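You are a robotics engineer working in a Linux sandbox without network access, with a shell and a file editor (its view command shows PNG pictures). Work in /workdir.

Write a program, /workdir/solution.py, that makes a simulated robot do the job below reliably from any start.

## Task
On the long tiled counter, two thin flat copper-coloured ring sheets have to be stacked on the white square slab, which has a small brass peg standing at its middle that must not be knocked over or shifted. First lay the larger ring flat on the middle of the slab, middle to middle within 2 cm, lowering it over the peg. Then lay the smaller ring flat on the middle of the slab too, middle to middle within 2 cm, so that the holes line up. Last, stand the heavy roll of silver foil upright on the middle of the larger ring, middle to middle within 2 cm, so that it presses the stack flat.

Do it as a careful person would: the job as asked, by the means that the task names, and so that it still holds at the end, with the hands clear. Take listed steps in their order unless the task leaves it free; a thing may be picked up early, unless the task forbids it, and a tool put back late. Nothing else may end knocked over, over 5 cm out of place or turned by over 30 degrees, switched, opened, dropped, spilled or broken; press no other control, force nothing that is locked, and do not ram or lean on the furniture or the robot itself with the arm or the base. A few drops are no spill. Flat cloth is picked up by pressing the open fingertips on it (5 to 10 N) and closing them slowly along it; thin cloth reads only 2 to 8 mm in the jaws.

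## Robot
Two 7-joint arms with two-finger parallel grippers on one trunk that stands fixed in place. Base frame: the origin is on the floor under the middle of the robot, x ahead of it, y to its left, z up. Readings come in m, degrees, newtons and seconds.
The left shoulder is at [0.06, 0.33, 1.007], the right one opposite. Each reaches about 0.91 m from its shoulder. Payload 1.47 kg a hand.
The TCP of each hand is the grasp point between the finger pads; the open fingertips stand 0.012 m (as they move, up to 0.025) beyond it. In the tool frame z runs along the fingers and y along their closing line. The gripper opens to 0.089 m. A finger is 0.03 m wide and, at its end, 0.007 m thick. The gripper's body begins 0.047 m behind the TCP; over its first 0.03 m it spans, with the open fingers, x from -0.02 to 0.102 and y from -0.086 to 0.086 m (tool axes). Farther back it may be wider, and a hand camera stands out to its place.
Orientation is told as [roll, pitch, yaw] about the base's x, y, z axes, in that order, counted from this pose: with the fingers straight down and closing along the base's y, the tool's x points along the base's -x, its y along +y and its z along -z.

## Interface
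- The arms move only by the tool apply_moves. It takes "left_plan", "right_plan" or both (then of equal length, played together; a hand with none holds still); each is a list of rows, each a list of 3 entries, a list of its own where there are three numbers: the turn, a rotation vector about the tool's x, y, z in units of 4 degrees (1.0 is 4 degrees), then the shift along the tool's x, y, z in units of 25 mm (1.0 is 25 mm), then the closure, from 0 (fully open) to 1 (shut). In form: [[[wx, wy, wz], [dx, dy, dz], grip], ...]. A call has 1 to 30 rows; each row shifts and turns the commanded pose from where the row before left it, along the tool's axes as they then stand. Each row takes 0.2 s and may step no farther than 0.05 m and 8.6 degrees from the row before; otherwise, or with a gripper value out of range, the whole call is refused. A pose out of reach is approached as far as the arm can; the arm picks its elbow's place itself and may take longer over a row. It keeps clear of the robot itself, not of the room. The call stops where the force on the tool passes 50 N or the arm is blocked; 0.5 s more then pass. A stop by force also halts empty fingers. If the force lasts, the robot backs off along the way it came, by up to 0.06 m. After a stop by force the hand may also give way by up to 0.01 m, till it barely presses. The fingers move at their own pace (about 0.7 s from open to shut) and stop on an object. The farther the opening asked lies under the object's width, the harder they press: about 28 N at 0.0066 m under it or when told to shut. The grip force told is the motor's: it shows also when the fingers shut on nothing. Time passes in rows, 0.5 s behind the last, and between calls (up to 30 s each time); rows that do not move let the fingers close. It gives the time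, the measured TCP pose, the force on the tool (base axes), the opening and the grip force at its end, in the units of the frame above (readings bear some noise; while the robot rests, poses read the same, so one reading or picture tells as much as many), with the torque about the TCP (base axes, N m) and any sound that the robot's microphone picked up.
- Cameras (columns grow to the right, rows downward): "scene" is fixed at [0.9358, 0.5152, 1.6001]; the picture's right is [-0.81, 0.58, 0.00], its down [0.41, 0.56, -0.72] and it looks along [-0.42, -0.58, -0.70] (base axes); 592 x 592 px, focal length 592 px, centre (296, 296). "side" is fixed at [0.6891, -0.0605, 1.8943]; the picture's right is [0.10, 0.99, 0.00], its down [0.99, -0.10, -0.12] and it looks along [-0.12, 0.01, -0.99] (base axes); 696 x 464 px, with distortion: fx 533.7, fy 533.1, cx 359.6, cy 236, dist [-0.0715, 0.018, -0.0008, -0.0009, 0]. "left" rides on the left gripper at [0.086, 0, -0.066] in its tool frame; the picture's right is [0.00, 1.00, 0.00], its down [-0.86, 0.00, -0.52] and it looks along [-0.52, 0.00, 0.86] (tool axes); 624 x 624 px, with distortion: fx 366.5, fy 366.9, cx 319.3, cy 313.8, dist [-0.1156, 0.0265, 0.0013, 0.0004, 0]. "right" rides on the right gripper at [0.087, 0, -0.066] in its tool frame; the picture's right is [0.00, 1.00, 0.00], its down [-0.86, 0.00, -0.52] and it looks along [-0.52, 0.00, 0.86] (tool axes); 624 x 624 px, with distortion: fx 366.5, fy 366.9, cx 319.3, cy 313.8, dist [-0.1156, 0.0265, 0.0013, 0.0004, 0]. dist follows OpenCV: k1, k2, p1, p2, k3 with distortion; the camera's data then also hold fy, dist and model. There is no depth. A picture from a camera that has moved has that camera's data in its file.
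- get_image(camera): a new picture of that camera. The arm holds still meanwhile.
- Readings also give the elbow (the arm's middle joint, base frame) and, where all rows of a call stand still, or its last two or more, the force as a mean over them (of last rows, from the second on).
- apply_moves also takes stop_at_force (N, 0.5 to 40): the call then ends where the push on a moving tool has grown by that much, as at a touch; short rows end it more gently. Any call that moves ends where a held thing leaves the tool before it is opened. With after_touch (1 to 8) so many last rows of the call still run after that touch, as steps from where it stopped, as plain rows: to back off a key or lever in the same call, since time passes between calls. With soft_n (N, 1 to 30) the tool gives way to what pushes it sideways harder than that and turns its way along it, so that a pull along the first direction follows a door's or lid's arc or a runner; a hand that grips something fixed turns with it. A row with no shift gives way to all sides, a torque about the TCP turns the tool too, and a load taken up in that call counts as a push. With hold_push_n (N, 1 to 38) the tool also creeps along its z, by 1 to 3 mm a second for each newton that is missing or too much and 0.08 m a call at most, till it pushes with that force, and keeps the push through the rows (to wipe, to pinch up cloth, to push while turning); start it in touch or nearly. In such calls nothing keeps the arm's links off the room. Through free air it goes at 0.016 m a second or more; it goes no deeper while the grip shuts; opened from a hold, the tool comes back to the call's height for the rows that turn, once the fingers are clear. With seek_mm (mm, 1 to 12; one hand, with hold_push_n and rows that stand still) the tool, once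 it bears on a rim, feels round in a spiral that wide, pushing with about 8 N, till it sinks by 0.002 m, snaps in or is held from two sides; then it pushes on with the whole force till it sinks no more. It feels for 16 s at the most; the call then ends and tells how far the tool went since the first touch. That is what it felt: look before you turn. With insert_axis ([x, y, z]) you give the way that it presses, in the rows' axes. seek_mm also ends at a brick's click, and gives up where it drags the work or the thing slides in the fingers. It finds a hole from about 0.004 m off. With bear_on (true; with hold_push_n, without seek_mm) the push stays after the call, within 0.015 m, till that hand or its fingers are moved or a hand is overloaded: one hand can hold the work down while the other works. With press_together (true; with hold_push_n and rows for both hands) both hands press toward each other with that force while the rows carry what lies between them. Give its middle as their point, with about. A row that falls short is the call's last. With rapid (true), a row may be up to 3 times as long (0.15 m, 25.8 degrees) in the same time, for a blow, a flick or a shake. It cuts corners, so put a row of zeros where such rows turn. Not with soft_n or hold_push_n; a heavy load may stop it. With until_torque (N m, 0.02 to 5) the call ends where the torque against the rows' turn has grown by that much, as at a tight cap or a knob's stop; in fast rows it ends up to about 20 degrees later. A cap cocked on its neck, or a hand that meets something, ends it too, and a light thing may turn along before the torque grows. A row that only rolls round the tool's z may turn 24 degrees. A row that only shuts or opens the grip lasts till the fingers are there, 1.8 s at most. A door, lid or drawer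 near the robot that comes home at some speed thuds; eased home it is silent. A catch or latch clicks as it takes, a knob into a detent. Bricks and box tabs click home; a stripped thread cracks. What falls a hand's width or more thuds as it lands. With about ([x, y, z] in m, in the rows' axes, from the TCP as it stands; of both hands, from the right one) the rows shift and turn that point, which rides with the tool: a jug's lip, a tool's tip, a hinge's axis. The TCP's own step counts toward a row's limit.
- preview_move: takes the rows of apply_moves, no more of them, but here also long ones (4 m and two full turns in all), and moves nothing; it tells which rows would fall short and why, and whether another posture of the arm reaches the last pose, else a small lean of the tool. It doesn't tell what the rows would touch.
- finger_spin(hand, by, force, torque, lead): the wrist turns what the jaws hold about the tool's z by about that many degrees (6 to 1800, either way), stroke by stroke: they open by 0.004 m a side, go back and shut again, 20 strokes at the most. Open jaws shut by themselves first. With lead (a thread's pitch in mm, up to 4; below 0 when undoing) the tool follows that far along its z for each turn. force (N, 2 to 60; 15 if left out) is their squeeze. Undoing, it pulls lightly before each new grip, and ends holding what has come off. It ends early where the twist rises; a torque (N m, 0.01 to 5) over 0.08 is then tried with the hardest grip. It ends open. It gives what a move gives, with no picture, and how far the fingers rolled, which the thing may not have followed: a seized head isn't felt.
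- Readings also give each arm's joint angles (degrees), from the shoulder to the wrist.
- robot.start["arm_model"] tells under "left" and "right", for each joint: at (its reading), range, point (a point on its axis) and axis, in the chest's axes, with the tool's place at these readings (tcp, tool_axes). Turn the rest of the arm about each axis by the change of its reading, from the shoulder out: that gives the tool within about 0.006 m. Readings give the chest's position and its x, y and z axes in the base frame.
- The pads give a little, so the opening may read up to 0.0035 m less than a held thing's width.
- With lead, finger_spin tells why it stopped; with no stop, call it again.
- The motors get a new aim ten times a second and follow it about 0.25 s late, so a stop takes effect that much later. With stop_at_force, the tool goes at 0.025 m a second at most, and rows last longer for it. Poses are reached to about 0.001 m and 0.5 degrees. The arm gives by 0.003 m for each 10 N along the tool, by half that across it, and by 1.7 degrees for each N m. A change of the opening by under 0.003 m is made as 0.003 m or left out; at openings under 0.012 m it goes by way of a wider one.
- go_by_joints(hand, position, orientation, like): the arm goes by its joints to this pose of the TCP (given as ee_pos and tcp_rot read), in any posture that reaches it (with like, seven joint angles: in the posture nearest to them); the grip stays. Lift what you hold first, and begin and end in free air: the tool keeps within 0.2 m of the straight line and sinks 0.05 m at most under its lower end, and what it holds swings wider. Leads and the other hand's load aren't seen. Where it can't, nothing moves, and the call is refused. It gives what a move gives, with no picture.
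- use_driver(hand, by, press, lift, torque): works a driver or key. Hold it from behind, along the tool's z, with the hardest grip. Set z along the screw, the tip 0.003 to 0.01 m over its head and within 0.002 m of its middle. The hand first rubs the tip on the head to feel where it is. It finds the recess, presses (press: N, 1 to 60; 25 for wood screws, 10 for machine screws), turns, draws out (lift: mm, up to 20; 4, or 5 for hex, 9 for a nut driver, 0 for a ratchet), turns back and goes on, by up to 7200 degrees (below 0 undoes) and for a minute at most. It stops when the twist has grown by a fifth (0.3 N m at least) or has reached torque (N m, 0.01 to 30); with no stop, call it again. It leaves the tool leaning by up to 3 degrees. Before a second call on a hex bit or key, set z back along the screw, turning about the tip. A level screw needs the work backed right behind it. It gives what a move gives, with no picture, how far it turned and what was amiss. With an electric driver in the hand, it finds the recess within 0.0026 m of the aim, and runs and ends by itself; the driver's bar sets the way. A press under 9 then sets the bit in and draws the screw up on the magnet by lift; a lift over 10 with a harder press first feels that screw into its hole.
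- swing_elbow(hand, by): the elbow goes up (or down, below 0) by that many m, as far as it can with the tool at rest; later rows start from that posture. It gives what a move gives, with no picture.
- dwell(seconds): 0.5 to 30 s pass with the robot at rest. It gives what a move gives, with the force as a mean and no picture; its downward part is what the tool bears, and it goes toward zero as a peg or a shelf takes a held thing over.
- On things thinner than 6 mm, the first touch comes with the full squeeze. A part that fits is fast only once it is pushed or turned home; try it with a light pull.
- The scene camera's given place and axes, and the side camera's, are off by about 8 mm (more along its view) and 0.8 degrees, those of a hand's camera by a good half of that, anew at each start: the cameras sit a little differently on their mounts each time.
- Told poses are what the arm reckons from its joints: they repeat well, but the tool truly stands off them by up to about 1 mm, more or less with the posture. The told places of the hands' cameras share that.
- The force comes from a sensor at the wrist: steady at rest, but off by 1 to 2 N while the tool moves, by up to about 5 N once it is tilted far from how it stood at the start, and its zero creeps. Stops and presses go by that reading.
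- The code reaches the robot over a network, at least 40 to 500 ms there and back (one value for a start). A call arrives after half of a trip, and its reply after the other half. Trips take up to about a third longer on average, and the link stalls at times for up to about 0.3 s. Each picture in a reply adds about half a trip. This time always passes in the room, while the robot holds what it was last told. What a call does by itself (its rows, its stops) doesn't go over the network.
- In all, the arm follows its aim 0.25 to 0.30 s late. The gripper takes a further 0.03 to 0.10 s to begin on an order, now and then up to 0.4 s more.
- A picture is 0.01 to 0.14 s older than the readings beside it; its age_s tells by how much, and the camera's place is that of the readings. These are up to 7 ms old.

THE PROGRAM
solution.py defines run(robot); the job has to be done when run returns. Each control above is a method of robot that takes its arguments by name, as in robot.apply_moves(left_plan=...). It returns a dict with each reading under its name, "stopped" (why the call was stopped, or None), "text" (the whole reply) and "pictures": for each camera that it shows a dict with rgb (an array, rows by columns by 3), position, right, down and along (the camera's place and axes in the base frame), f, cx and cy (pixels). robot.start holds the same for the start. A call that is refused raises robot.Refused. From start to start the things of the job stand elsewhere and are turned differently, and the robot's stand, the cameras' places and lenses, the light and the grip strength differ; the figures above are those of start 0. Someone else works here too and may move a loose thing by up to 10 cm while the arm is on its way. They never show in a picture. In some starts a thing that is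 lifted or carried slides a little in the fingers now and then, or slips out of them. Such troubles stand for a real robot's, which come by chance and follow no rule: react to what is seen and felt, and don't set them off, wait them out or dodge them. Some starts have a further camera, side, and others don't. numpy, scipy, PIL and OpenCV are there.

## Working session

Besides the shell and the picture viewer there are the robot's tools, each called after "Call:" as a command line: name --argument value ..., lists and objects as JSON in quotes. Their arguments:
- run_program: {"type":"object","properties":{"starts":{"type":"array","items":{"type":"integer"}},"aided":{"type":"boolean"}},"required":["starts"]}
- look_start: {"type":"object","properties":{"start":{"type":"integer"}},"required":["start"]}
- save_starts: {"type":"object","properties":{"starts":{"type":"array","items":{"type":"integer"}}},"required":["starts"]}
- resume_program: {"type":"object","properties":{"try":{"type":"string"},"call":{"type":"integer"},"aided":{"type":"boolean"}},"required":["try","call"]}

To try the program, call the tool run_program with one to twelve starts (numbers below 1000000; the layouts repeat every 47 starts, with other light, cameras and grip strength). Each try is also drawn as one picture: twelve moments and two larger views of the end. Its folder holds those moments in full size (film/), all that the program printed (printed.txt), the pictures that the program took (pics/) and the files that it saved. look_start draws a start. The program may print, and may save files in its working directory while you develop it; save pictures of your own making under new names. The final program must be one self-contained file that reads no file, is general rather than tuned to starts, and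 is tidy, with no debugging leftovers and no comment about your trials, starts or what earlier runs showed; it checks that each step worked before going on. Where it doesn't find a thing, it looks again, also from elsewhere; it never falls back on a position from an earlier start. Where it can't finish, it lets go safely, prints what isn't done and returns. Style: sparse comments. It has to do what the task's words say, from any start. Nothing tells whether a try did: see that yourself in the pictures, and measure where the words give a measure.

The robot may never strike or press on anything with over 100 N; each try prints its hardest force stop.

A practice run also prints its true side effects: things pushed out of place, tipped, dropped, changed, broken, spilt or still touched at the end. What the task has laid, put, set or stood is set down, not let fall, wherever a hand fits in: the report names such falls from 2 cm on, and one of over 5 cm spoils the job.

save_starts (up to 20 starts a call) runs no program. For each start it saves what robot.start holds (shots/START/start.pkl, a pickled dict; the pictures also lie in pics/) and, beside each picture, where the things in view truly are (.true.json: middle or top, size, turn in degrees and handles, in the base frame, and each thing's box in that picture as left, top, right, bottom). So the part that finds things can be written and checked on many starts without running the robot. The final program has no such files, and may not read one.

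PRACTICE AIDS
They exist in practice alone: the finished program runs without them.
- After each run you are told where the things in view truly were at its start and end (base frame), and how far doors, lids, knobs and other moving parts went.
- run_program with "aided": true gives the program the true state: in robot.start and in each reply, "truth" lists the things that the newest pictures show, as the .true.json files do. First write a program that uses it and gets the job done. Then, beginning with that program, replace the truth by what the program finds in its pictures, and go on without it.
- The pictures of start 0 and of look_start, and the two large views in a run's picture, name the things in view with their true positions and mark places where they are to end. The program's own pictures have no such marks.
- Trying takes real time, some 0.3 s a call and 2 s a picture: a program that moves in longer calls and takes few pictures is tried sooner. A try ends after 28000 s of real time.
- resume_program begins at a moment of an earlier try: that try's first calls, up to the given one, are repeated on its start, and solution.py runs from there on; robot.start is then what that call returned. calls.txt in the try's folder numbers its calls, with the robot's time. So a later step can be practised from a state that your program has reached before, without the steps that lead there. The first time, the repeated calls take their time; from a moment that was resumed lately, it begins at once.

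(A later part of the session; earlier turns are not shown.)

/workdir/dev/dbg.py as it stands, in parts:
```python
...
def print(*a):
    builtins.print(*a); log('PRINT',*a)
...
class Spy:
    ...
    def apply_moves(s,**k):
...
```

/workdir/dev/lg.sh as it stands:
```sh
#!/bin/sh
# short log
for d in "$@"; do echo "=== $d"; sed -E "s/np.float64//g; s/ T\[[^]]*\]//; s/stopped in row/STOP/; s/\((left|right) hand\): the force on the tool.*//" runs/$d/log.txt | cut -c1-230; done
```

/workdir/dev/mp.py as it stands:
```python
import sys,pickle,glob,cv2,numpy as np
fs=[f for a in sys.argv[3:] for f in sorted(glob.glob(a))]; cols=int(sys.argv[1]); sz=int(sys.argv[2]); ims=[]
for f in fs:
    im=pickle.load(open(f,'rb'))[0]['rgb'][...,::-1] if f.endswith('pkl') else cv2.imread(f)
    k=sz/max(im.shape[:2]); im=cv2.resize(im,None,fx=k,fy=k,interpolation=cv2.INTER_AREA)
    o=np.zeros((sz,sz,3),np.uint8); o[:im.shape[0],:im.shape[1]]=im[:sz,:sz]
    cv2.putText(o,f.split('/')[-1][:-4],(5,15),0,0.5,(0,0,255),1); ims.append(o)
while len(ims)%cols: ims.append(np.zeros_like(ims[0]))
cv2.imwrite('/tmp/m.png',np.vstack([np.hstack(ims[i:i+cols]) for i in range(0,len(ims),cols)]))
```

```bash
cd /workdir && sh dev/lg.sh 018_start10 | sed -E 's/ F\[[^]]*\] w/ w/' | sed -n '2,135p' | cut -c1-170
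```

```text
   #1 t5.8 r n12 g p[360.9, -494.6, 1169.7] r[0.0, -0.1, -89.0] w0.0888 0.1 
   #2 t11.2 l n20 g p[652.9, 31.2, 1018.7] r[-0.2, 3.1, 153.2] w0.0888 0.1 
   #3 pic 0 left {'large': ([0.466, 0.169, 0.891], 0), 'ointm': ([0.68, 0.021, 0.896], 0), 'small': ([0.692, -0.202, 0.891], 0), 'foil ': ([0.511, -0.263, 0.922], 0), 'br
peg True [682.0, 19.3, 926.9] err [2.0, -1.7, 4.4]
survey 0.893865671992546 0 {'large ring': ([462.3, 166.3, 896.9], 'err [-3.7, -2.7, 4.4]'), 'small ring': ([682.3, -203.7, 896.9], 'err [-9.7, -1.7, 4.4]'), 'foil roll': 
STEP large ring ('Grasp', 'right', [439.6, 138.3, 917.5], -219, 0, '') 0.3s
   #4 t16.2 l n15 g p[359.7, 494.1, 1169.8] r[0.1, 0.1, 153.4] w0.0888 0.0 
   #5 t21.2 r n18 g p[445.9, 178.1, 1019.1] r[0.1, 0.1, 141.1] w0.0888 0.0 
   #6 pic 1 right 
measure large ring ([466.0, 171.3, 893.3], (0.0), 'err [-0.0, 2.3, 0.8]')
STEP large ring ('Grasp', 'right', [443.3, 143.3, 913.9], -219, 0, '') 0.3s
   #7 t23.7 r n1 g p[449.4, 184.5, 1014.2] r[0.1, 0.1, 141.1] w0.042 0.1 
   #8 t28.3 r n20 g8 p[444.2, 142.2, 928.3] r[0.2, 0.1, 141.1] w0.042 0.0 
   #9 pic 2 right 
measure large ring ([466.1, 170.8, 893.3], (0.0), 'err [0.1, 1.8, 0.8]')
   #10 t29.3 r n1 g p[444.2, 142.6, 928.6] r[0.1, 0.1, 141.1] w0.042 0.1 
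   #11 t30.1 r n1 g p[443.4, 142.1, 927.4] r[0.1, 0.1, 141.1] w0.042 0.0 
   #12 t30.9 r n1 g p[443.2, 143.6, 927.6] r[0.1, 0.1, 141.1] w0.042 0.0 
   #13 t33.5 r n9 g3 p[443.9, 142.9, 913.8] r[0.1, 0.1, 141.1] w0.042 0.0 STOP 9 
   #14 t34.3 r n1 g p[443.9, 142.9, 913.8] r[0.0, 0.1, 141.2] w0.042 0.1 
   #15 t35.5 r n1 g p[444.1, 143.0, 915.0] r[0.0, 0.0, 141.2] w0.0244 27.3 
   #16 t36.5 r n2 g p[443.4, 142.0, 933.4] r[0.1, 0.1, 141.2] w0.0244 27.2 
   #17 t38.1 r n12 g p[507.1, 101.2, 934.6] r[0.0, 0.1, 138.6] w0.0 22.7 STOP 5 (right hand): the held thing left the tool;
PRINT large ring: it slipped out of the fingers
   #18 t39.3 r n3 g p[507.1, 101.4, 948.8] r[0.0, 0.1, 138.6] w0.0 23.2 
   #19 t40.7 r n4 g p[507.5, 101.2, 1016.0] r[-0.1, 0.1, 138.6] w0.0 22.4 
STEP large ring ('Grasp', 'right', [481.2, 76.2, 913.9], -226, 0, '') 0.2s
   #20 t41.8 r n1 g p[494.1, 114.8, 1015.7] r[0.0, 0.1, 133.6] w0.0804 0.0 
   #21 pic 3 right {'large': ([0.49, 0.152, 0.891], 0)}
measure large ring ([489.0, 155.5, 893.2], (0.0), 'err [-1.0, 3.5, 0.7]')
STEP large ring ('Grasp', 'right', [465.2, 128.5, 913.9], -221, 0, '') 0.3s
   #22 t43.3 r n2 g p[473.5, 168.6, 1015.0] r[0.0, 0.0, 138.5] w0.0424 0.0 
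   #23 t47.9 r n20 g8 p[464.7, 129.1, 928.0] r[0.0, -0.1, 138.5] w0.0424 0.1 
   #24 pic 4 right 
measure large ring ([489.5, 154.0, 893.1], (0.0), 'err [-0.5, 2.0, 0.6]')
   #25 t48.9 r n1 g p[465.5, 127.1, 927.0] r[0.0, -0.1, 138.5] w0.0424 0.0 
   #26 t51.4 r n9 g3 p[465.5, 127.3, 913.9] r[0.0, -0.1, 138.5] w0.0424 0.0 STOP 9 
   #27 t52.2 r n1 g p[465.5, 127.4, 913.9] r[0.0, -0.1, 138.5] w0.0424 0.1 
   #28 t53.6 r n1 g p[465.9, 127.5, 914.9] r[0.0, 0.0, 138.5] w0.0252 27.4 
   #29 t54.6 r n2 g p[465.0, 126.6, 933.8] r[0.2, 0.0, 138.5] w0.0252 27.7 
   #30 t57.5 r n11 g p[600.2, 39.5, 954.0] r[0.0, 0.0, 134.3] w0.0244 28.3 
   #31 pic 5 right {'large': ([0.625, 0.063, 0.929], 1)}
held [-1.6, -35.6, 23.0] [ 0.  0. -1.] err [-0.5, 2.5, 0.5]
peg True [680.1, 22.6, 923.2] err [0.1, 1.6, 0.7]
   #32 t58.5 r n1 g p[600.1, 42.0, 954.8] r[0.0, 0.1, 134.4] w0.0244 27.8 
   #33 t60.3 r n6 g p[650.4, -9.6, 955.4] r[-0.1, 0.0, 134.4] w0.0244 27.7 
   #34 t64.3 r n20 g3 p[650.8, -9.7, 927.1] r[-0.5, 0.1, 134.3] w0.0244 28.0 STOP 17 
lower True -1.1 lean 0
   #35 t65.3 r n1 g p[650.7, -9.7, 927.3] r[-0.1, 0.0, 134.6] w0.0309 0.1 
   #36 t66.5 r n3 g p[650.6, -9.5, 942.1] r[-0.1, 0.0, 134.6] w0.0309 0.1 
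   #37 t67.9 r n4 g p[644.6, -12.4, 1014.6] r[-3.0, 0.9, 134.6] w0.0309 0.0 
   #38 t68.9 r n2 g p[651.1, 27.7, 1014.1] r[-8.4, 2.3, 134.4] w0.0884 0.0 
   #39 pic 6 right {'large': ([0.675, 0.014, 0.903], 0)}
STACKED large ring [-4.9, -5.8, -18.0]
STEP small ring ('Grasp', 'right', [682.3, -203.7, 906.0], -169, 0, '') 0.1s
   #40 t71.7 r n9 g p[662.1, -207.8, 1015.2] r[-0.1, 0.1, -168.4] w0.0884 0.2 
   #41 pic 7 right 
measure small ring ([690.3, -200.4, 893.4], (0.0), 'err [-1.7, 1.6, 0.9]')
STEP small ring ('Grasp', 'right', [690.3, -200.4, 906.2], -168, 0, '') 0.1s
   #42 t72.8 r n1 g p[670.6, -204.8, 1015.9] r[-0.1, 0.2, -168.4] w0.0783 0.1 
   #43 t77.4 r n20 g8 p[690.4, -200.6, 918.8] r[-0.1, 0.1, -168.4] w0.0783 0.1 
   #44 pic 8 right {'small': ([0.688, -0.149, 0.891], 0)}
measure small ring None
measure small ring ([687.0, -147.1, 893.5], (0.0), 'err [-1.0, 1.9, 1.0]')
PRINT small ring: it has been moved
   #45 t78.8 r n3 g p[690.3, -200.4, 933.4] r[-0.1, 0.2, -168.4] w0.0783 0.0 
   #46 t80.4 r n5 g p[690.4, -200.3, 1014.2] r[-0.1, 0.1, -168.4] w0.0783 0.0 
STEP small ring ('Grasp', 'right', [687.0, -147.1, 906.3], -119, 0, '') 0.1s
   #47 t82.5 r n7 g p[677.4, -164.4, 1016.1] r[0.0, 0.2, -118.8] w0.0888 0.1 
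   #48 pic 9 right 
measure small ring ([685.9, -148.5, 893.3], (0.0), 'err [-2.1, 0.5, 0.8]')
STEP small ring ('Grasp', 'right', [685.9, -148.5, 906.1], -119, 0, '') 0.1s
   #49 t83.6 r n1 g p[676.2, -166.4, 1015.1] r[0.0, 0.1, -118.9] w0.0788 0.0 
   #50 t88.2 r n20 g8 p[686.1, -148.5, 919.4] r[0.0, 0.1, -118.9] w0.0788 0.0 
   #51 pic 10 right 
measure small ring ([686.1, -148.5, 893.4], (0.0), 'err [-1.9, 0.5, 0.9]')
   #52 t89.2 r n1 g p[686.1, -148.5, 919.7] r[0.0, 0.1, -118.9] w0.0788 0.1 
   #53 pic 11 scene 
   #54 t91.8 r n9 g3 p[686.3, -148.6, 906.0] r[0.0, 0.1, -118.9] w0.0788 0.7 STOP 9 
   #55 t92.7 r n1 g p[686.3, -148.6, 905.9] r[0.0, 0.1, -118.9] w0.0792 0.3 
   #56 t93.9 r n1 g p[686.4, -148.2, 908.4] r[0.0, 0.1, -118.9] w0.0712 27.1 
   #57 t95.1 r n3 g p[685.5, -148.2, 930.5] r[0.0, 0.1, -118.9] w0.0712 26.8 
   #58 t97.5 r n9 g p[634.0, -15.0, 948.2] r[0.7, 5.0, -140.3] w0.0712 26.6 
   #59 pic 12 right {'small': ([0.635, -0.014, 0.932], 5)}
held [1.1, -2.1, 13.9] [-0.  0. -1.] err [-0.4, 1.9, 0.9]
peg True [678.6, 21.9, 923.3] err [-1.4, 0.9, 0.8]
   #60 t98.6 r n1 g p[633.4, -17.8, 946.5] r[0.5, 4.1, -140.3] w0.0712 27.1 
   #61 t100.2 r n5 g p[678.1, 19.9, 946.6] r[0.9, 3.9, -140.2] w0.0712 26.3 
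   #62 t101.1 r n1 g p[677.9, 17.9, 946.6] r[0.9, 4.0, -140.3] w0.0712 26.5 
   #63 t102.0 r n1 g p[677.9, 20.2, 946.0] r[0.9, 3.9, -140.2] w0.0712 27.1 
   #64 t105.3 r n17 g3 p[678.6, 19.4, 924.9] r[0.8, 3.9, -140.3] w0.0712 26.8 STOP 14 
lower True -0.1 lean 4
   #65 t106.9 r n1 g p[678.6, 19.4, 925.0] r[0.8, 3.9, -140.3] w0.0773 0.1 
   #66 t108.1 r n3 g p[677.9, 19.1, 938.7] r[0.8, 3.9, -140.2] w0.0773 0.1 
   #67 t109.5 r n4 g p[661.5, 10.1, 1011.1] r[1.6, 8.9, -140.1] w0.0773 0.0 
   #68 t110.4 r n1 g p[653.5, 3.6, 1014.0] r[0.9, 6.0, -140.2] w0.0888 0.1 
   #69 pic 13 right {'small': ([0.68, 0.02, 0.906], 0)}
STACKED small ring [-0.7, -0.1, -15.0]
STEP foil roll ('Grasp', 'right', [478.3, -268.6, 942.3], -82, 0, '') 0.2s
   #70 t113.2 r n9 g p[512.7, -283.8, 1040.3] r[0.1, 0.2, -81.3] w0.0888 0.1 
   #71 pic 14 right 
measure foil roll ([509.9, -263.5, 955.3], (0.0), 'err [-1.1, -0.5, 0.8]')
STEP foil roll ('Grasp', 'right', [478.2, -268.2, 942.3], -82, 0, '') 0.2s
   #72 t114.9 r n1 g p[512.7, -283.8, 1040.4] r[0.0, 0.1, -81.5] w0.0567 0.0 
   #73 t118.3 r n14 g8 p[477.6, -268.9, 987.3] r[0.0, 0.1, -81.5] w0.0567 0.0 
   #74 pic 15 right 
measure foil roll ([510.5, -263.6, 955.3], (0.0), 'err [-0.5, -0.6, 0.8]')
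   #75 t119.3 r n1 g p[478.6, -268.7, 987.3] r[0.0, 0.1, -81.5] w0.0567 0.0 
   #76 t122.3 r n12 g6 p[478.7, -268.8, 942.5] r[-0.1, 0.1, -81.5] w0.0567 0.2 
   #77 t124.9 r n6 g p[479.4, -268.6, 943.6] r[0.1, 0.0, -81.8] w0.0353 16.2 
   #78 t126.3 r n1 g p[479.4, -268.6, 943.6] r[0.1, 0.0, -81.8] w0.0353 27.1 
   #79 t127.5 r n3 g p[478.5, -269.0, 966.9] r[-0.5, 0.1, -81.8] w0.0353 26.9 
   #80 t131.3 r n16 g p[670.0, -60.6, 975.7] r[1.1, -0.5, -70.7] w0.0344 28.1 
   #81 pic 16 right {'large': ([0.697, 0.091, 0.903], 0), 'ointm': ([0.701, 0.098, 0.896], 0), 'small': ([0.701, 0.097, 0.906], 0), 'foil ': ([0.698, -0.051, 0.927], 1), 
held [2.1, 27.5, 14.1] [-0. -0. -1.] err [-2.4, 1.4, 2.7]
peg False [678.6, 21.9, 923.3] err [-22.4, -76.1, 0.8]
PRINT foil roll: cannot see the peg
   #82 t135.3 r n16 g p[479.3, -266.2, 999.5] r[-0.3, -0.2, -81.8] w0.0344 28.3 
   #83 t138.4 r n15 g7 p[480.5, -265.9, 972.6] r[0.4, 0.2, -81.7] w0.0344 27.3 STOP 13 
lower True 3.3 lean 0
   #84 t140.4 r n4 g p[480.1, -265.9, 972.9] r[0.0, -0.1, -81.7] w0.0565 0.0 
   #85 t142.7 r n8 g p[480.0, -265.7, 1017.8] r[0.1, -0.1, -81.7] w0.0565 0.1 
STEP foil roll ('Grasp', 'right', [474.6, -265.1, 942.3], -81, 0, '') 0.2s
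   #86 t144.2 r n1 g p[508.8, -279.9, 1040.4] r[0.0, -0.1, -81.2] w0.0888 0.0 
   #87 pic 17 right {'foil ': ([0.509, -0.262, 0.922], 0)}
measure foil roll ([507.9, -261.8, 955.3], (0.0), 'err [-1.1, 0.2, 0.8]')
STEP foil roll ('Grasp', 'right', [476.3, -266.6, 942.3], -81, 0, '') 0.2s
   #88 t145.8 r n1 g p[510.6, -281.1, 1040.5] r[0.0, -0.1, -81.2] w0.0567 0.0 
   #89 t149.2 r n14 g8 p[475.8, -267.0, 986.9] r[0.0, -0.1, -81.2] w0.0567 0.1 
   #90 pic 18 right 
measure foil roll ([508.7, -262.2, 955.3], (0.0), 'err [-0.3, -0.2, 0.8]')
   #91 t150.2 r n1 g p[476.8, -266.7, 986.9] r[0.0, -0.1, -81.2] w0.0567 0.1 
   #92 t153.2 r n12 g6 p[476.9, -266.9, 942.1] r[0.0, -0.1, -81.2] w0.0567 0.0 
   #93 t156.8 r n6 g p[477.7, -267.1, 943.6] r[0.2, 0.2, -81.4] w0.0344 16.2 
```

```bash
cd /workdir && sh dev/lg.sh 018_start10 | grep -E '#(78|79|80|82|83) |held \[|PRINT|left the|lower' | cut -c1-170 | tail -28; sh dev/lg.sh 018_start0 | grep -B3 -A1 -E 'left the tool|PRINT' | grep -v -E '^--' | cut -c1-150;  sh dev/lg.sh 018_start13 | grep -B3 -A1 -E 'PRINT' | cut -c1-150
```

```text
   #79 t127.5 r n3 g p[478.5, -269.0, 966.9] r[-0.5, 0.1, -81.8] F[0.2, -0.4, -9.7] w0.0353 26.9 
   #80 t131.3 r n16 g p[670.0, -60.6, 975.7] r[1.1, -0.5, -70.7] F[0.3, -3.4, -9.5] w0.0344 28.1 
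held [2.1, 27.5, 14.1] [-0. -0. -1.] err [-2.4, 1.4, 2.7]
PRINT foil roll: cannot see the peg
   #82 t135.3 r n16 g p[479.3, -266.2, 999.5] r[-0.3, -0.2, -81.8] F[0.2, -0.1, -9.4] w0.0344 28.3 
   #83 t138.4 r n15 g7 p[480.5, -265.9, 972.6] r[0.4, 0.2, -81.7] F[0.4, -0.1, -8.0] w0.0344 27.3 STOP 13 
lower True 3.3 lean 0
held [2.5, 27.7, -12.5] [ 0.  0. -1.] err [-3.5, 0.6, 2.2]
PRINT foil roll: cannot see the peg
lower True 1.1 lean 0
held [2.2, 27.4, -13.1] [-0.  0. -1.] err [-3.6, 1.1, 2.5]
PRINT foil roll: cannot see the peg
lower True 1.6 lean 0
   #130 t228.7 r n16 g p[614.3, -115.0, 980.0] r[2.8, 0.5, -73.3] F[-0.8, 0.5, -1.5] w0.0 22.7 STOP 12 (right hand): the held thing left the tool
PRINT foil roll: it slipped out of the fingers
held [2.7, 28.5, -15.6] [-0. -0. -1.] err [-2.8, 0.8, 2.8]
PRINT foil roll: cannot see the peg
lower True 2.8 lean 0
held [2.3, 26.9, 11.4] [ 0. -0. -1.] err [-2.6, 1.4, 3.1]
PRINT foil roll: cannot see the peg
lower True 3.9 lean 0
held [2.2, 27.6, -13.5] [ 0.  0. -1.] err [-3.4, 0.7, 2.2]
PRINT foil roll: cannot see the peg
lower True 2.2 lean 0
held [1.5, 28.6, -15.3] [-0.  0. -1.] err [-3.2, 0.6, 2.6]
PRINT foil roll: cannot see the peg
lower True 3.2 lean 0
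PRINT Not stacked: foil roll
   #13 t29.3 l n1 g p[522.5, 173.0, 914.0] r[-0.1, 0.1, 71.0] F[0.7, -0.4, 1.9] w0.0424 0.1 
   #14 t30.6 l n1 g p[523.0, 173.1, 915.2] r[-0.1, 0.0, 71.1] F[-0.3, 1.4, 4.8] w0.028 27.9 
   #15 t31.6 l n2 g p[520.7, 172.7, 934.1] r[0.0, 0.0, 71.0] F[0.1, -0.1, -1.0] w0.028 27.3 
   #16 t33.1 l n13 g p[601.3, 157.4, 935.2] r[-2.6, 0.4, 73.8] F[0.4, -0.2, 0.2] w0.0 20.0 STOP 5 (left hand): the held thing left the tool; 
PRINT large ring: it slipped out of the fingers
   #17 t34.4 l n3 g p[600.6, 157.6, 949.6] r[-2.7, 0.4, 73.8] F[0.2, -0.1, 0.0] w0.0 20.1 
   #60 t108.2 r n1 g p[725.9, -199.5, 905.0] r[0.0, 0.2, -168.5] F[0.5, 0.0, 2.2] w0.0788 0.7 
   #61 t110.0 r n1 g p[726.3, -198.9, 908.8] r[0.0, 0.4, -168.4] F[-0.8, -0.4, 7.6] w0.0664 27.4 
   #62 t111.2 r n3 g p[725.3, -199.0, 930.2] r[0.0, 0.2, -168.5] F[0.0, 0.1, -0.6] w0.0664 27.2 
   #63 t112.8 r n11 g p[670.2, -131.1, 930.4] r[0.1, 0.1, -146.7] F[0.4, 0.2, 0.2] w0.0 3.7 STOP 5 (right hand): the held thing left the tool;
PRINT small ring: it slipped out of the fingers
   #64 t114.1 r n3 g p[670.2, -130.7, 944.4] r[0.1, 0.2, -146.7] F[0.2, 0.0, 0.3] w0.0 21.7 
   #74 t128.9 r n1 g p[700.8, -168.6, 905.0] r[0.0, 0.1, -165.7] F[0.5, -0.3, 2.2] w0.0788 0.3 
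   #75 t130.7 r n1 g p[700.9, -168.5, 908.6] r[0.0, 0.4, -165.6] F[1.6, 0.0, 7.4] w0.0664 27.6 
   #76 t132.0 r n3 g p[700.4, -169.1, 929.9] r[0.0, 0.2, -165.7] F[0.1, -0.1, -0.7] w0.0664 26.7 
   #77 t133.9 r n11 g p[674.4, -131.8, 930.3] r[0.1, 0.1, -137.0] F[0.2, 0.1, 0.3] w0.0 21.8 STOP 6 (right hand): the held thing left the tool;
PRINT small ring: it slipped out of the fingers
   #78 t135.2 r n3 g p[674.2, -132.4, 945.0] r[0.1, 0.1, -137.1] F[0.3, 0.1, 0.2] w0.0 22.2 
   #88 t149.0 r n1 g p[687.9, -152.9, 904.9] r[0.0, 0.1, -149.2] F[0.4, 0.0, 2.2] w0.0788 0.3 
   #89 t150.2 r n1 g p[688.2, -152.1, 908.6] r[0.0, 0.2, -149.1] F[0.4, 0.7, 6.9] w0.0668 27.8 
   #90 t151.5 r n3 g p[687.4, -151.9, 930.5] r[0.0, 0.1, -149.2] F[0.1, 0.2, -0.9] w0.0668 27.5 
   #91 t153.4 r n9 g p[649.3, -118.5, 931.0] r[0.0, 0.2, -125.2] F[0.2, 0.2, 0.3] w0.0 19.9 STOP 6 (right hand): the held thing left the tool;
PRINT small ring: it slipped out of the fingers
   #92 t154.6 r n3 g p[648.9, -118.4, 945.4] r[0.0, 0.2, -125.2] F[0.1, 0.1, 0.2] w0.0 20.7 
   #102 t168.2 r n1 g p[678.6, -136.5, 905.0] r[-0.1, 0.0, -147.6] F[0.6, 0.1, 2.3] w0.0788 0.4 
   #103 t170.4 r n1 g p[678.5, -136.2, 907.7] r[-0.1, 0.1, -147.6] F[-0.7, -0.4, 7.0] w0.0704 26.9 
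   #104 t171.7 r n3 g p[677.0, -136.8, 929.3] r[0.0, 0.1, -147.6] F[0.2, 0.0, -0.6] w0.0704 26.9 
   #105 t173.3 r n9 g p[610.8, -105.5, 930.5] r[0.0, 0.0, -133.1] F[-0.2, 0.1, 0.7] w0.0 20.4 STOP 5 (right hand): the held thing left the tool;
PRINT small ring: it slipped out of the fingers
   #106 t174.5 r n3 g p[610.4, -105.5, 944.7] r[0.0, 0.0, -133.1] F[0.3, 0.1, 0.1] w0.0 19.6 
   #116 t188.7 r n1 g p[642.1, -123.4, 905.3] r[0.0, 0.1, -115.0] F[0.3, 0.0, 2.4] w0.0788 0.6 
   #117 t190.3 r n1 g p[642.6, -123.2, 907.4] r[-0.1, 0.2, -115.4] F[0.3, 0.6, 5.3] w0.072 27.3 
   #118 t191.5 r n3 g p[642.0, -123.6, 928.6] r[0.0, 0.1, -115.4] F[0.1, 0.1, -0.4] w0.072 27.4 
   #119 t192.9 r n4 g p[587.9, -103.1, 928.5] r[0.1, 0.2, -111.6] F[0.4, 0.2, 0.5] w0.0076 2.5 STOP 4 (right hand): the held thing left the tool;
PRINT small ring: it slipped out of the fingers
   #120 t194.2 r n3 g p[587.9, -102.8, 942.3] r[0.1, 0.1, -111.7] F[0.1, 0.3, 0.2] w0.0 21.1 
   #141 t235.2 r n3 g p[580.3, -100.1, 921.4] r[0.0, 0.0, -96.6] F[0.2, 0.0, 0.2] w0.078 0.0 
   #142 t236.9 r n5 g p[580.1, -100.1, 1014.2] r[0.0, 0.0, -96.6] F[0.4, 0.2, 0.0] w0.078 0.0 
   #143 t239.9 r n12 g p[355.8, -494.3, 1169.1] r[0.3, 0.0, -96.5] F[0.5, 0.4, 0.3] w0.0876 0.1 
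PRINT Not stacked: small ring, foil roll
   #8 pic 2 left {'large': ([0.713, 0.403, 0.891], 0)}
measure large ring None
measure large ring None
PRINT large ring: it is no longer there
   #9 t21.9 l n3 g p[804.0, 401.4, 946.0] r[0.3, 25.1, -174.3] F[0.6, 1.6, 0.3] w0.0137 0.1 
--
   #18 t38.6 l n1 g p[677.5, 400.4, 913.9] r[0.1, 0.0, 96.5] F[-0.6, 0.0, 1.9] w0.0424 0.0 
   #19 t40.0 l n1 g p[677.4, 400.2, 915.3] r[0.0, 0.0, 96.6] F[-0.6, 0.0, 4.2] w0.0279 24.0 
   #20 t41.4 l n2 g p[678.2, 399.2, 934.2] r[-0.1, 0.0, 96.5] F[0.0, -0.2, 0.0] w0.0 17.3 STOP 2 (left hand): the held thing left the tool; 
PRINT large ring: it slipped out of the fingers
   #21 t42.7 l n3 g p[677.9, 399.7, 948.4] r[0.0, 0.0, 96.5] F[-0.2, -0.1, -0.1] w0.0 17.7 
--
   #104 pic 20 left {'foil ': ([0.68, 0.208, 0.94], 0)}
STACKED foil roll [-0.9, -5.2, 50.0]
   #105 t193.7 l n12 g p[360.0, 493.7, 1168.8] r[0.3, 0.2, -115.5] F[-0.3, -0.1, 0.0] w0.0888 0.1 
PRINT Both rings and the roll are stacked over the peg.
```

```bash
cd /workdir && sed -n '58,66p' runs/018_start0/calls.txt | cut -c1-200; cat runs/018_start0/res.txt | sed -n '1,50p' | paste - - | column -t -s$'\t' | cut -c1-170; cat > solution.py <<'E'
def run(robot):
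    def go(rows,**k):
        o=robot.apply_moves(right_plan=rows,**k); print(round(o['time'],1),o['right_ee_pos'],o['right_gripper_width'],o['right_gripper_force'],o['right_ft_force'],o['stopped']); return o
    Z=[0,0,0]
    for i in range(3): go([[Z,Z,1]]*10)
    for s in (0.1,0.2,0.4,0.8):
        for sg in (1,-1):
            o=go([[Z,[-sg*s,0,0],1]]*int(2.4/s+.5))
            if o['right_gripper_width']<0.01: return
E
```

```text
58 104.7 s get_image
59 107.3 s apply_moves
60 108.2 s apply_moves
61 110.0 s apply_moves
62 111.2 s apply_moves
63 112.8 s apply_moves
64 114.1 s apply_moves
65 115.7 s apply_moves
66 117.3 s apply_movesbash: column: command not found
```

Call:
resume_program --try "018_start0" --call 62 --aided true

```text
start 0: the program ran to its end; ended at 122 s after 4 calls; force stops 0; side effects: none; picture: runs/019_start0/film.png
truly, at the start (base frame, m): large bath ring middle [0.556, 0.162, 0.891], turned -67.0 degrees; ointment slab middle [0.776, 0.05, 0.896], turned -90.0 degrees; small bath ring middle [0.798, -0.204, 0.891], turned -97.0 degrees; foil roll middle [0.604, -0.216, 0.922], turned -43.0 degrees; brass weight middle [0.776, 0.05, 0.912], turned 180.0 degrees
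truly, at the end (base frame, m): large bath ring middle [0.767, 0.051, 0.903], turned -58.0 degrees; ointment slab middle [0.776, 0.05, 0.896], turned -90.0 degrees; small bath ring middle [0.702, -0.202, 0.891], turned -100.0 degrees; foil roll middle [0.604, -0.216, 0.922], turned -43.0 degrees; brass weight middle [0.776, 0.05, 0.912], turned 180.0 degrees; wooden block middle [1.061, 0.049, 0.912], turned 172.0 degrees
113.9 [0.7256, -0.1987, 0.9308] 0.0664 27.6 [0.2, -0.1, -0.4] None
116.5 [0.7256, -0.1987, 0.9308] 0.0664 27.3 [0.1, 0.0, -0.3] None
119.2 [0.7256, -0.1987, 0.9308] 0.0664 27.4 [0.2, 0.0, -0.3] None
122.0 [0.6975, -0.2041, 0.9302] 0.0071 3.4 [0.2, 0.2, 0.2] stopped in row 12 (right hand): the held thing left the tool; the commanded pose is now the measured one
```

```bash
cd /workdir && sed -n '1,48p' runs/018_start4/res.txt | paste - - | cut -c1-150; sh dev/lg.sh 018_start25 | grep -A22 'STEP small ring (.Grasp' | tail -24 | cut -c1-170; grep -m2 -o 'stopped in row.*' runs/018_start25/log.txt
```

```text
1 r n12 g ([0.2, 0.4, 1.0], [-0.1, 0.1, 0.0]) 	2 l n22 g ([-0.2, 0.8, 0.4], [0.1, 0.3, 0.1]) 
4 l n10 g ([-1.0, 0.6, -0.1], [0.0, -0.0, -0.1]) 	6 l n1 g ([-0.4, 0.5, 0.3], [0.2, 0.1, -0.1]) 
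7 l n20 g8 ([-0.5, 0.1, -0.4], [0.2, 0.1, -0.1]) 	9 l n1 g ([-1.0, 0.5, -0.3], [0.2, 0.1, -0.1]) 
10 l n9 g3 ([-0.3, 0.6, 3.1], [0.2, 0.1, -0.1]) STOP	11 l n1 g ([0.1, 0.0, 1.0], [0.1, -0.0, -0.1]) 
12 l n1 g ([0.4, -0.1, 2.0], [0.0, -0.0, -0.1]) 	13 l n2 g ([-0.5, -0.4, 0.0], [0.0, 0.1, -0.1]) 
14 l n12 g ([-0.6, -0.2, -0.2], [-0.0, -0.1, 0.2]) 	16 l n1 g ([0.1, 0.5, -0.9], [-0.0, -0.1, 0.3]) 
17 l n6 g ([-0.4, 0.3, -1.1], [-0.0, -0.1, 0.3]) 	18 l n20 g3 ([-0.2, 0.0, 11.2], [-0.0, -0.1, 0.3]) STOP
19 l n1 g ([0.0, 0.0, -0.1], [-0.0, -0.1, 0.3]) 	20 l n3 g ([0.1, 0.5, 0.1], [-0.0, -0.1, 0.3]) 
21 l n4 g ([0.2, 0.1, 0.2], [-0.0, -0.1, 0.3]) 	22 l n1 g ([0.6, -0.4, 1.0], [-0.1, -0.1, 0.1]) 
24 l n8 g ([1.1, -0.3, 0.2], [0.2, -0.2, 0.4]) 	26 l n14 g ([0.4, -0.6, 0.1], [0.0, 0.0, 0.0]) 
27 l n20 g8 ([0.9, -1.0, -0.7], [0.0, 0.0, -0.1]) 	29 l n1 g ([0.4, -0.4, -1.1], [0.0, 0.0, -0.2]) 
31 l n9 g3 ([0.5, -0.3, 2.6], [0.0, 0.0, -0.1]) STOP	32 l n1 g ([0.5, 0.2, 1.1], [0.1, -0.1, -0.1]) 
33 l n1 g ([1.2, 0.0, 3.4], [-0.0, -0.2, 0.0]) 	34 l n3 g ([-0.1, 0.6, 0.4], [0.1, -0.2, 0.0]) 
35 l n15 g ([-0.5, 1.0, -0.9], [0.3, 0.2, 0.1]) 	37 l n1 g ([0.1, 0.3, -0.1], [-0.1, -0.0, -0.1]) 
38 l n5 g ([-0.3, 0.5, 0.6], [-0.1, -0.1, -0.1]) 	39 l n18 g3 ([-0.9, 1.2, 11.7], [0.0, -0.0, 0.1]) STOP
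40 l n1 g ([0.0, 0.0, 0.0], [0.0, -0.0, 0.1]) 	41 l n3 g ([0.3, -0.7, 0.1], [0.0, -0.0, 0.1]) 
42 l n4 g ([0.1, -0.2, -0.6], [0.3, 0.2, 0.0]) 	43 l n1 g ([0.3, -0.9, -0.0], [0.1, -0.0, 0.0]) 
45 l n14 g ([-1.3, -1.8, -0.5], [-0.0, -0.2, -0.1]) 	46 r n10 g ([-0.5, 0.7, -1.6], [-0.1, 0.4, 0.1]) 
48 r n1 g ([-0.6, 0.6, -0.2], [-0.1, 0.3, 0.1]) 	49 r n14 g8 ([-1.3, -0.1, -0.3], [-0.1, 0.4, 0.2]) 
51 r n1 g ([-1.4, -0.0, 0.1], [-0.1, 0.3, 0.1]) 	52 r n1 g ([-1.2, 0.2, 0.2], [-0.1, 0.3, 0.1]) 
53 r n12 g6 ([-1.0, 0.1, -0.7], [-0.1, 0.4, 0.1]) 	54 r n6 g ([-0.9, -0.6, -0.3], [-0.2, 0.4, -0.2]) 
55 r n1 g ([-0.5, -0.4, -0.3], [-0.2, 0.4, -0.3]) 	56 r n3 g ([-1.5, -0.2, -0.7], [-0.3, 0.5, -0.1]) 
57 r n5 g ([-1.5, 0.2, -0.5], [-0.3, 0.2, 0.3]) 	58 r n13 g7 ([-0.6, -0.5, 12.6], [-0.2, -0.1, 0.3]) STOP
59 r n4 g ([-0.4, 0.8, -0.6], [-0.2, 0.2, 0.3]) 	60 r n8 g ([-0.7, 0.6, -0.2], [-0.2, 0.1, 0.4]) 
measure small ring ([681.7, 57.3, 894.0], (0.0), 'err [-2.3, -0.7, 1.5]')
STEP small ring ('Grasp', 'left', [681.7, 57.3, 906.7], -204, 0, '') 0.1s
   #59 t103.8 l n2 g p[663.1, 65.2, 1015.3] r[-0.2, 0.1, 156.5] F[0.0, 0.0, -0.1] w0.0792 0.1 
   #60 t108.5 l n20 g8 p[681.1, 56.8, 919.9] r[-0.1, 0.1, 156.4] F[-0.1, 0.2, 0.1] w0.0792 0.1 
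   #61 pic 13 left 
measure small ring ([682.5, 57.5, 893.7], (0.0), 'err [-1.5, -0.5, 1.2]')
   #62 t109.6 l n1 g p[683.0, 57.5, 919.2] r[-0.1, 0.1, 156.4] F[0.4, 0.3, 0.0] w0.0792 0.0 
   #63 t110.5 l n1 g p[682.0, 57.8, 921.3] r[-0.1, 0.2, 156.4] F[0.1, 0.2, -0.2] w0.0792 0.0 
   #64 pic 14 scene 
   #65 t113.3 l n9 g3 p[681.7, 57.0, 905.9] r[-0.1, 0.1, 156.4] F[0.1, 0.2, 0.7] w0.0792 0.0 STOP 9 
   #66 t114.2 l n1 g p[681.8, 57.1, 905.8] r[0.0, 0.1, 156.4] F[0.4, 0.3, 1.9] w0.0792 0.4 
   #67 t115.9 l n1 g p[682.0, 55.4, 909.4] r[0.2, 0.2, 156.2] F[-0.8, -1.7, 7.5] w0.0664 27.4 
   #68 t117.2 l n3 g p[682.7, 57.7, 931.9] r[0.0, -0.1, 156.2] F[0.4, -0.1, -1.2] w0.0664 26.8 
   #69 t120.7 l n14 g p[694.9, 194.1, 948.3] r[-0.2, -0.1, -127.7] F[0.0, 0.0, -1.5] w0.0664 27.0 
   #70 pic 15 left {'small': ([0.696, 0.194, 0.932], 0)}
held [0.7, 1.4, 13.7] [-0.  0. -1.] err [0.4, -0.1, 1.1]
peg True [729.7, 237.9, 924.0] err [-0.3, -1.1, 1.5]
   #71 t121.9 l n1 g p[693.2, 192.7, 947.6] r[-0.1, -0.1, -127.8] F[0.3, 0.0, -0.9] w0.0664 26.7 
   #72 t123.6 l n5 g p[728.9, 237.9, 946.1] r[-0.1, -0.1, -127.8] F[0.1, 0.0, -0.7] w0.0664 27.0 
   #73 t124.4 l n1 g p[727.9, 238.3, 947.1] r[-0.1, -0.1, -127.8] F[0.1, 0.0, -0.8] w0.0664 27.6 
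   #74 t127.8 l n17 g3 p[727.8, 238.4, 924.6] r[0.0, -0.1, -127.8] F[-0.2, 0.3, 0.4] w0.0664 27.1 STOP 14 
lower True -0.7 lean 0
   #75 t128.9 l n1 g p[727.8, 238.4, 924.6] r[0.0, -0.1, -127.8] F[0.0, 0.3, 0.0] w0.0721 0.0 
   #76 t130.2 l n3 g p[728.0, 238.3, 938.2] r[0.0, -0.1, -127.8] F[0.1, 0.2, -0.1] w0.0721 0.0 
stopped in row 9 (left hand): the force on the tool changed 
stopped in row 9 (left hand): the force on the tool changed 
```

```bash
cd /workdir && sh dev/lg.sh 018_start25 | tail -n 36 | cut -c1-190; grep -n "brass" runs/018_start25/log.txt | cut -c1-50; ls runs/018_start25/p01[5-9]* runs/018_start25/p02*; python3 dev/mp.py 4 480 'runs/018_start25/p01[56]*.pkl' 'runs/018_start25/p019*.pkl' 'runs/018_start10/p016*.pkl'
```

```text
lower True -0.7 lean 0
   #75 t128.9 l n1 g p[727.8, 238.4, 924.6] r[0.0, -0.1, -127.8] F[0.0, 0.3, 0.0] w0.0721 0.0 
   #76 t130.2 l n3 g p[728.0, 238.3, 938.2] r[0.0, -0.1, -127.8] F[0.1, 0.2, -0.1] w0.0721 0.0 
   #77 t131.8 l n4 g p[721.7, 238.8, 1015.7] r[2.5, 1.7, -127.7] F[-0.1, -0.2, 0.2] w0.0721 0.1 
   #78 t132.8 l n1 g p[711.9, 223.3, 1015.8] r[2.6, 1.5, -127.8] F[0.3, 0.0, -0.3] w0.0888 0.1 
   #79 pic 16 left {'small': ([0.728, 0.239, 0.906], 0)}
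STACKED small ring [-0.8, -1.2, -15.0]
STEP foil roll ('Grasp', 'left', [535.9, -85.0, 943.0], -131, 0, '') 0.2s
   #80 t135.9 l n10 g p[543.1, -117.6, 1041.2] r[3.0, 0.4, -131.0] F[0.6, 0.5, -0.2] w0.0888 0.1 
   #81 pic 17 left 
measure foil roll ([547.4, -101.1, 956.0], (0.0), 'err [-0.6, -2.1, 1.5]')
STEP foil roll ('Grasp', 'left', [523.4, -79.9, 943.0], -131, 0, '') 0.2s
   #82 t137.8 l n1 g p[530.6, -113.7, 1041.1] r[3.0, 0.2, -131.6] F[0.4, -0.1, 0.0] w0.0568 0.0 
   #83 t141.1 l n13 g8 p[523.5, -79.2, 986.8] r[0.0, 0.2, -131.5] F[0.1, -0.2, -0.4] w0.0568 0.1 
   #84 pic 18 left 
measure foil roll ([547.9, -100.7, 956.0], (0.0), 'err [-0.1, -1.7, 1.5]')
   #85 t142.2 l n1 g p[523.9, -79.6, 987.1] r[0.1, 0.2, -131.5] F[0.2, 0.1, -0.1] w0.0568 0.1 
   #86 t145.3 l n12 g6 p[523.9, -79.2, 943.6] r[0.1, 0.2, -131.5] F[0.2, 0.0, 0.1] w0.0568 0.2 
   #87 t148.9 l n6 g p[523.8, -78.8, 943.9] r[-0.2, 0.1, -131.2] F[1.6, 2.0, 0.7] w0.0364 27.3 
   #88 t149.8 l n1 g p[523.5, -79.3, 943.9] r[-0.2, 0.0, -131.3] F[0.8, 1.3, 0.5] w0.0364 26.6 
   #89 t151.0 l n3 g p[524.3, -78.8, 968.8] r[-0.2, 0.1, -131.5] F[0.3, 0.3, -9.6] w0.0364 26.7 
   #90 t155.3 l n17 g p[672.9, 184.1, 982.2] r[-0.1, 0.1, -112.7] F[0.0, -0.1, -9.7] w0.0364 27.6 
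   #91 pic 19 left {'small': ([0.733, 0.249, 0.906], 0), 'foil ': ([0.701, 0.172, 0.951], 1), 'brass': ([0.733, 0.246, 0.912], 0)}
held [2.4, 29.7, -5.6] [-0.  0. -1.] err [0.3, 2.9, 4.3]
peg True [732.3, 244.7, 924.0] err [-0.7, -1.3, 1.5]
   #92 t156.5 l n1 g p[676.5, 186.8, 989.2] r[-0.1, 0.1, -112.3] F[0.3, -0.2, -9.8] w0.0364 27.6 
   #93 t159.5 l n7 g p[704.1, 253.6, 989.5] r[-0.1, 0.1, -112.2] F[0.1, 0.1, -9.8] w0.0364 26.9 
   #94 t162.2 l n12 g7 p[704.7, 253.4, 971.3] r[0.5, -0.2, -112.3] F[0.4, 0.1, -6.2] w0.0364 27.4 STOP 10 
lower True 3.0 lean 0
   #95 t164.8 l n4 g p[704.2, 254.0, 970.5] r[0.1, -0.1, -112.4] F[0.3, 0.0, -0.1] w0.0572 0.2 
   #96 t167.1 l n8 g p[703.8, 254.1, 1015.1] r[0.1, -0.1, -112.4] F[0.4, -0.2, -0.3] w0.0572 0.1 
   #97 t168.2 l n2 g p[716.3, 227.4, 1058.3] r[5.7, 1.6, -112.2] F[0.6, 0.3, -0.5] w0.0888 0.1 
   #98 pic 20 left {'foil ': ([0.734, 0.241, 0.94], 0)}
STACKED foil roll [1.4, -6.1, 50.0]
   #99 t171.8 l n12 g p[360.1, 495.3, 1170.0] r[0.1, -0.1, -112.1] F[0.3, 0.2, 0.4] w0.0888 0.1 
PRINT Both rings and the roll are stacked over the peg.
3:   #3 pic 0 left {'large': ([0.806, 0.428, 0.891
127:   #91 pic 19 left {'small': ([0.733, 0.249, 0
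runs/018_start25/p015_left.pkl
runs/018_start25/p016_left.pkl
runs/018_start25/p017_left.pkl
runs/018_start25/p018_left.pkl
runs/018_start25/p019_left.pkl
runs/018_start25/p020_left.pkl
```

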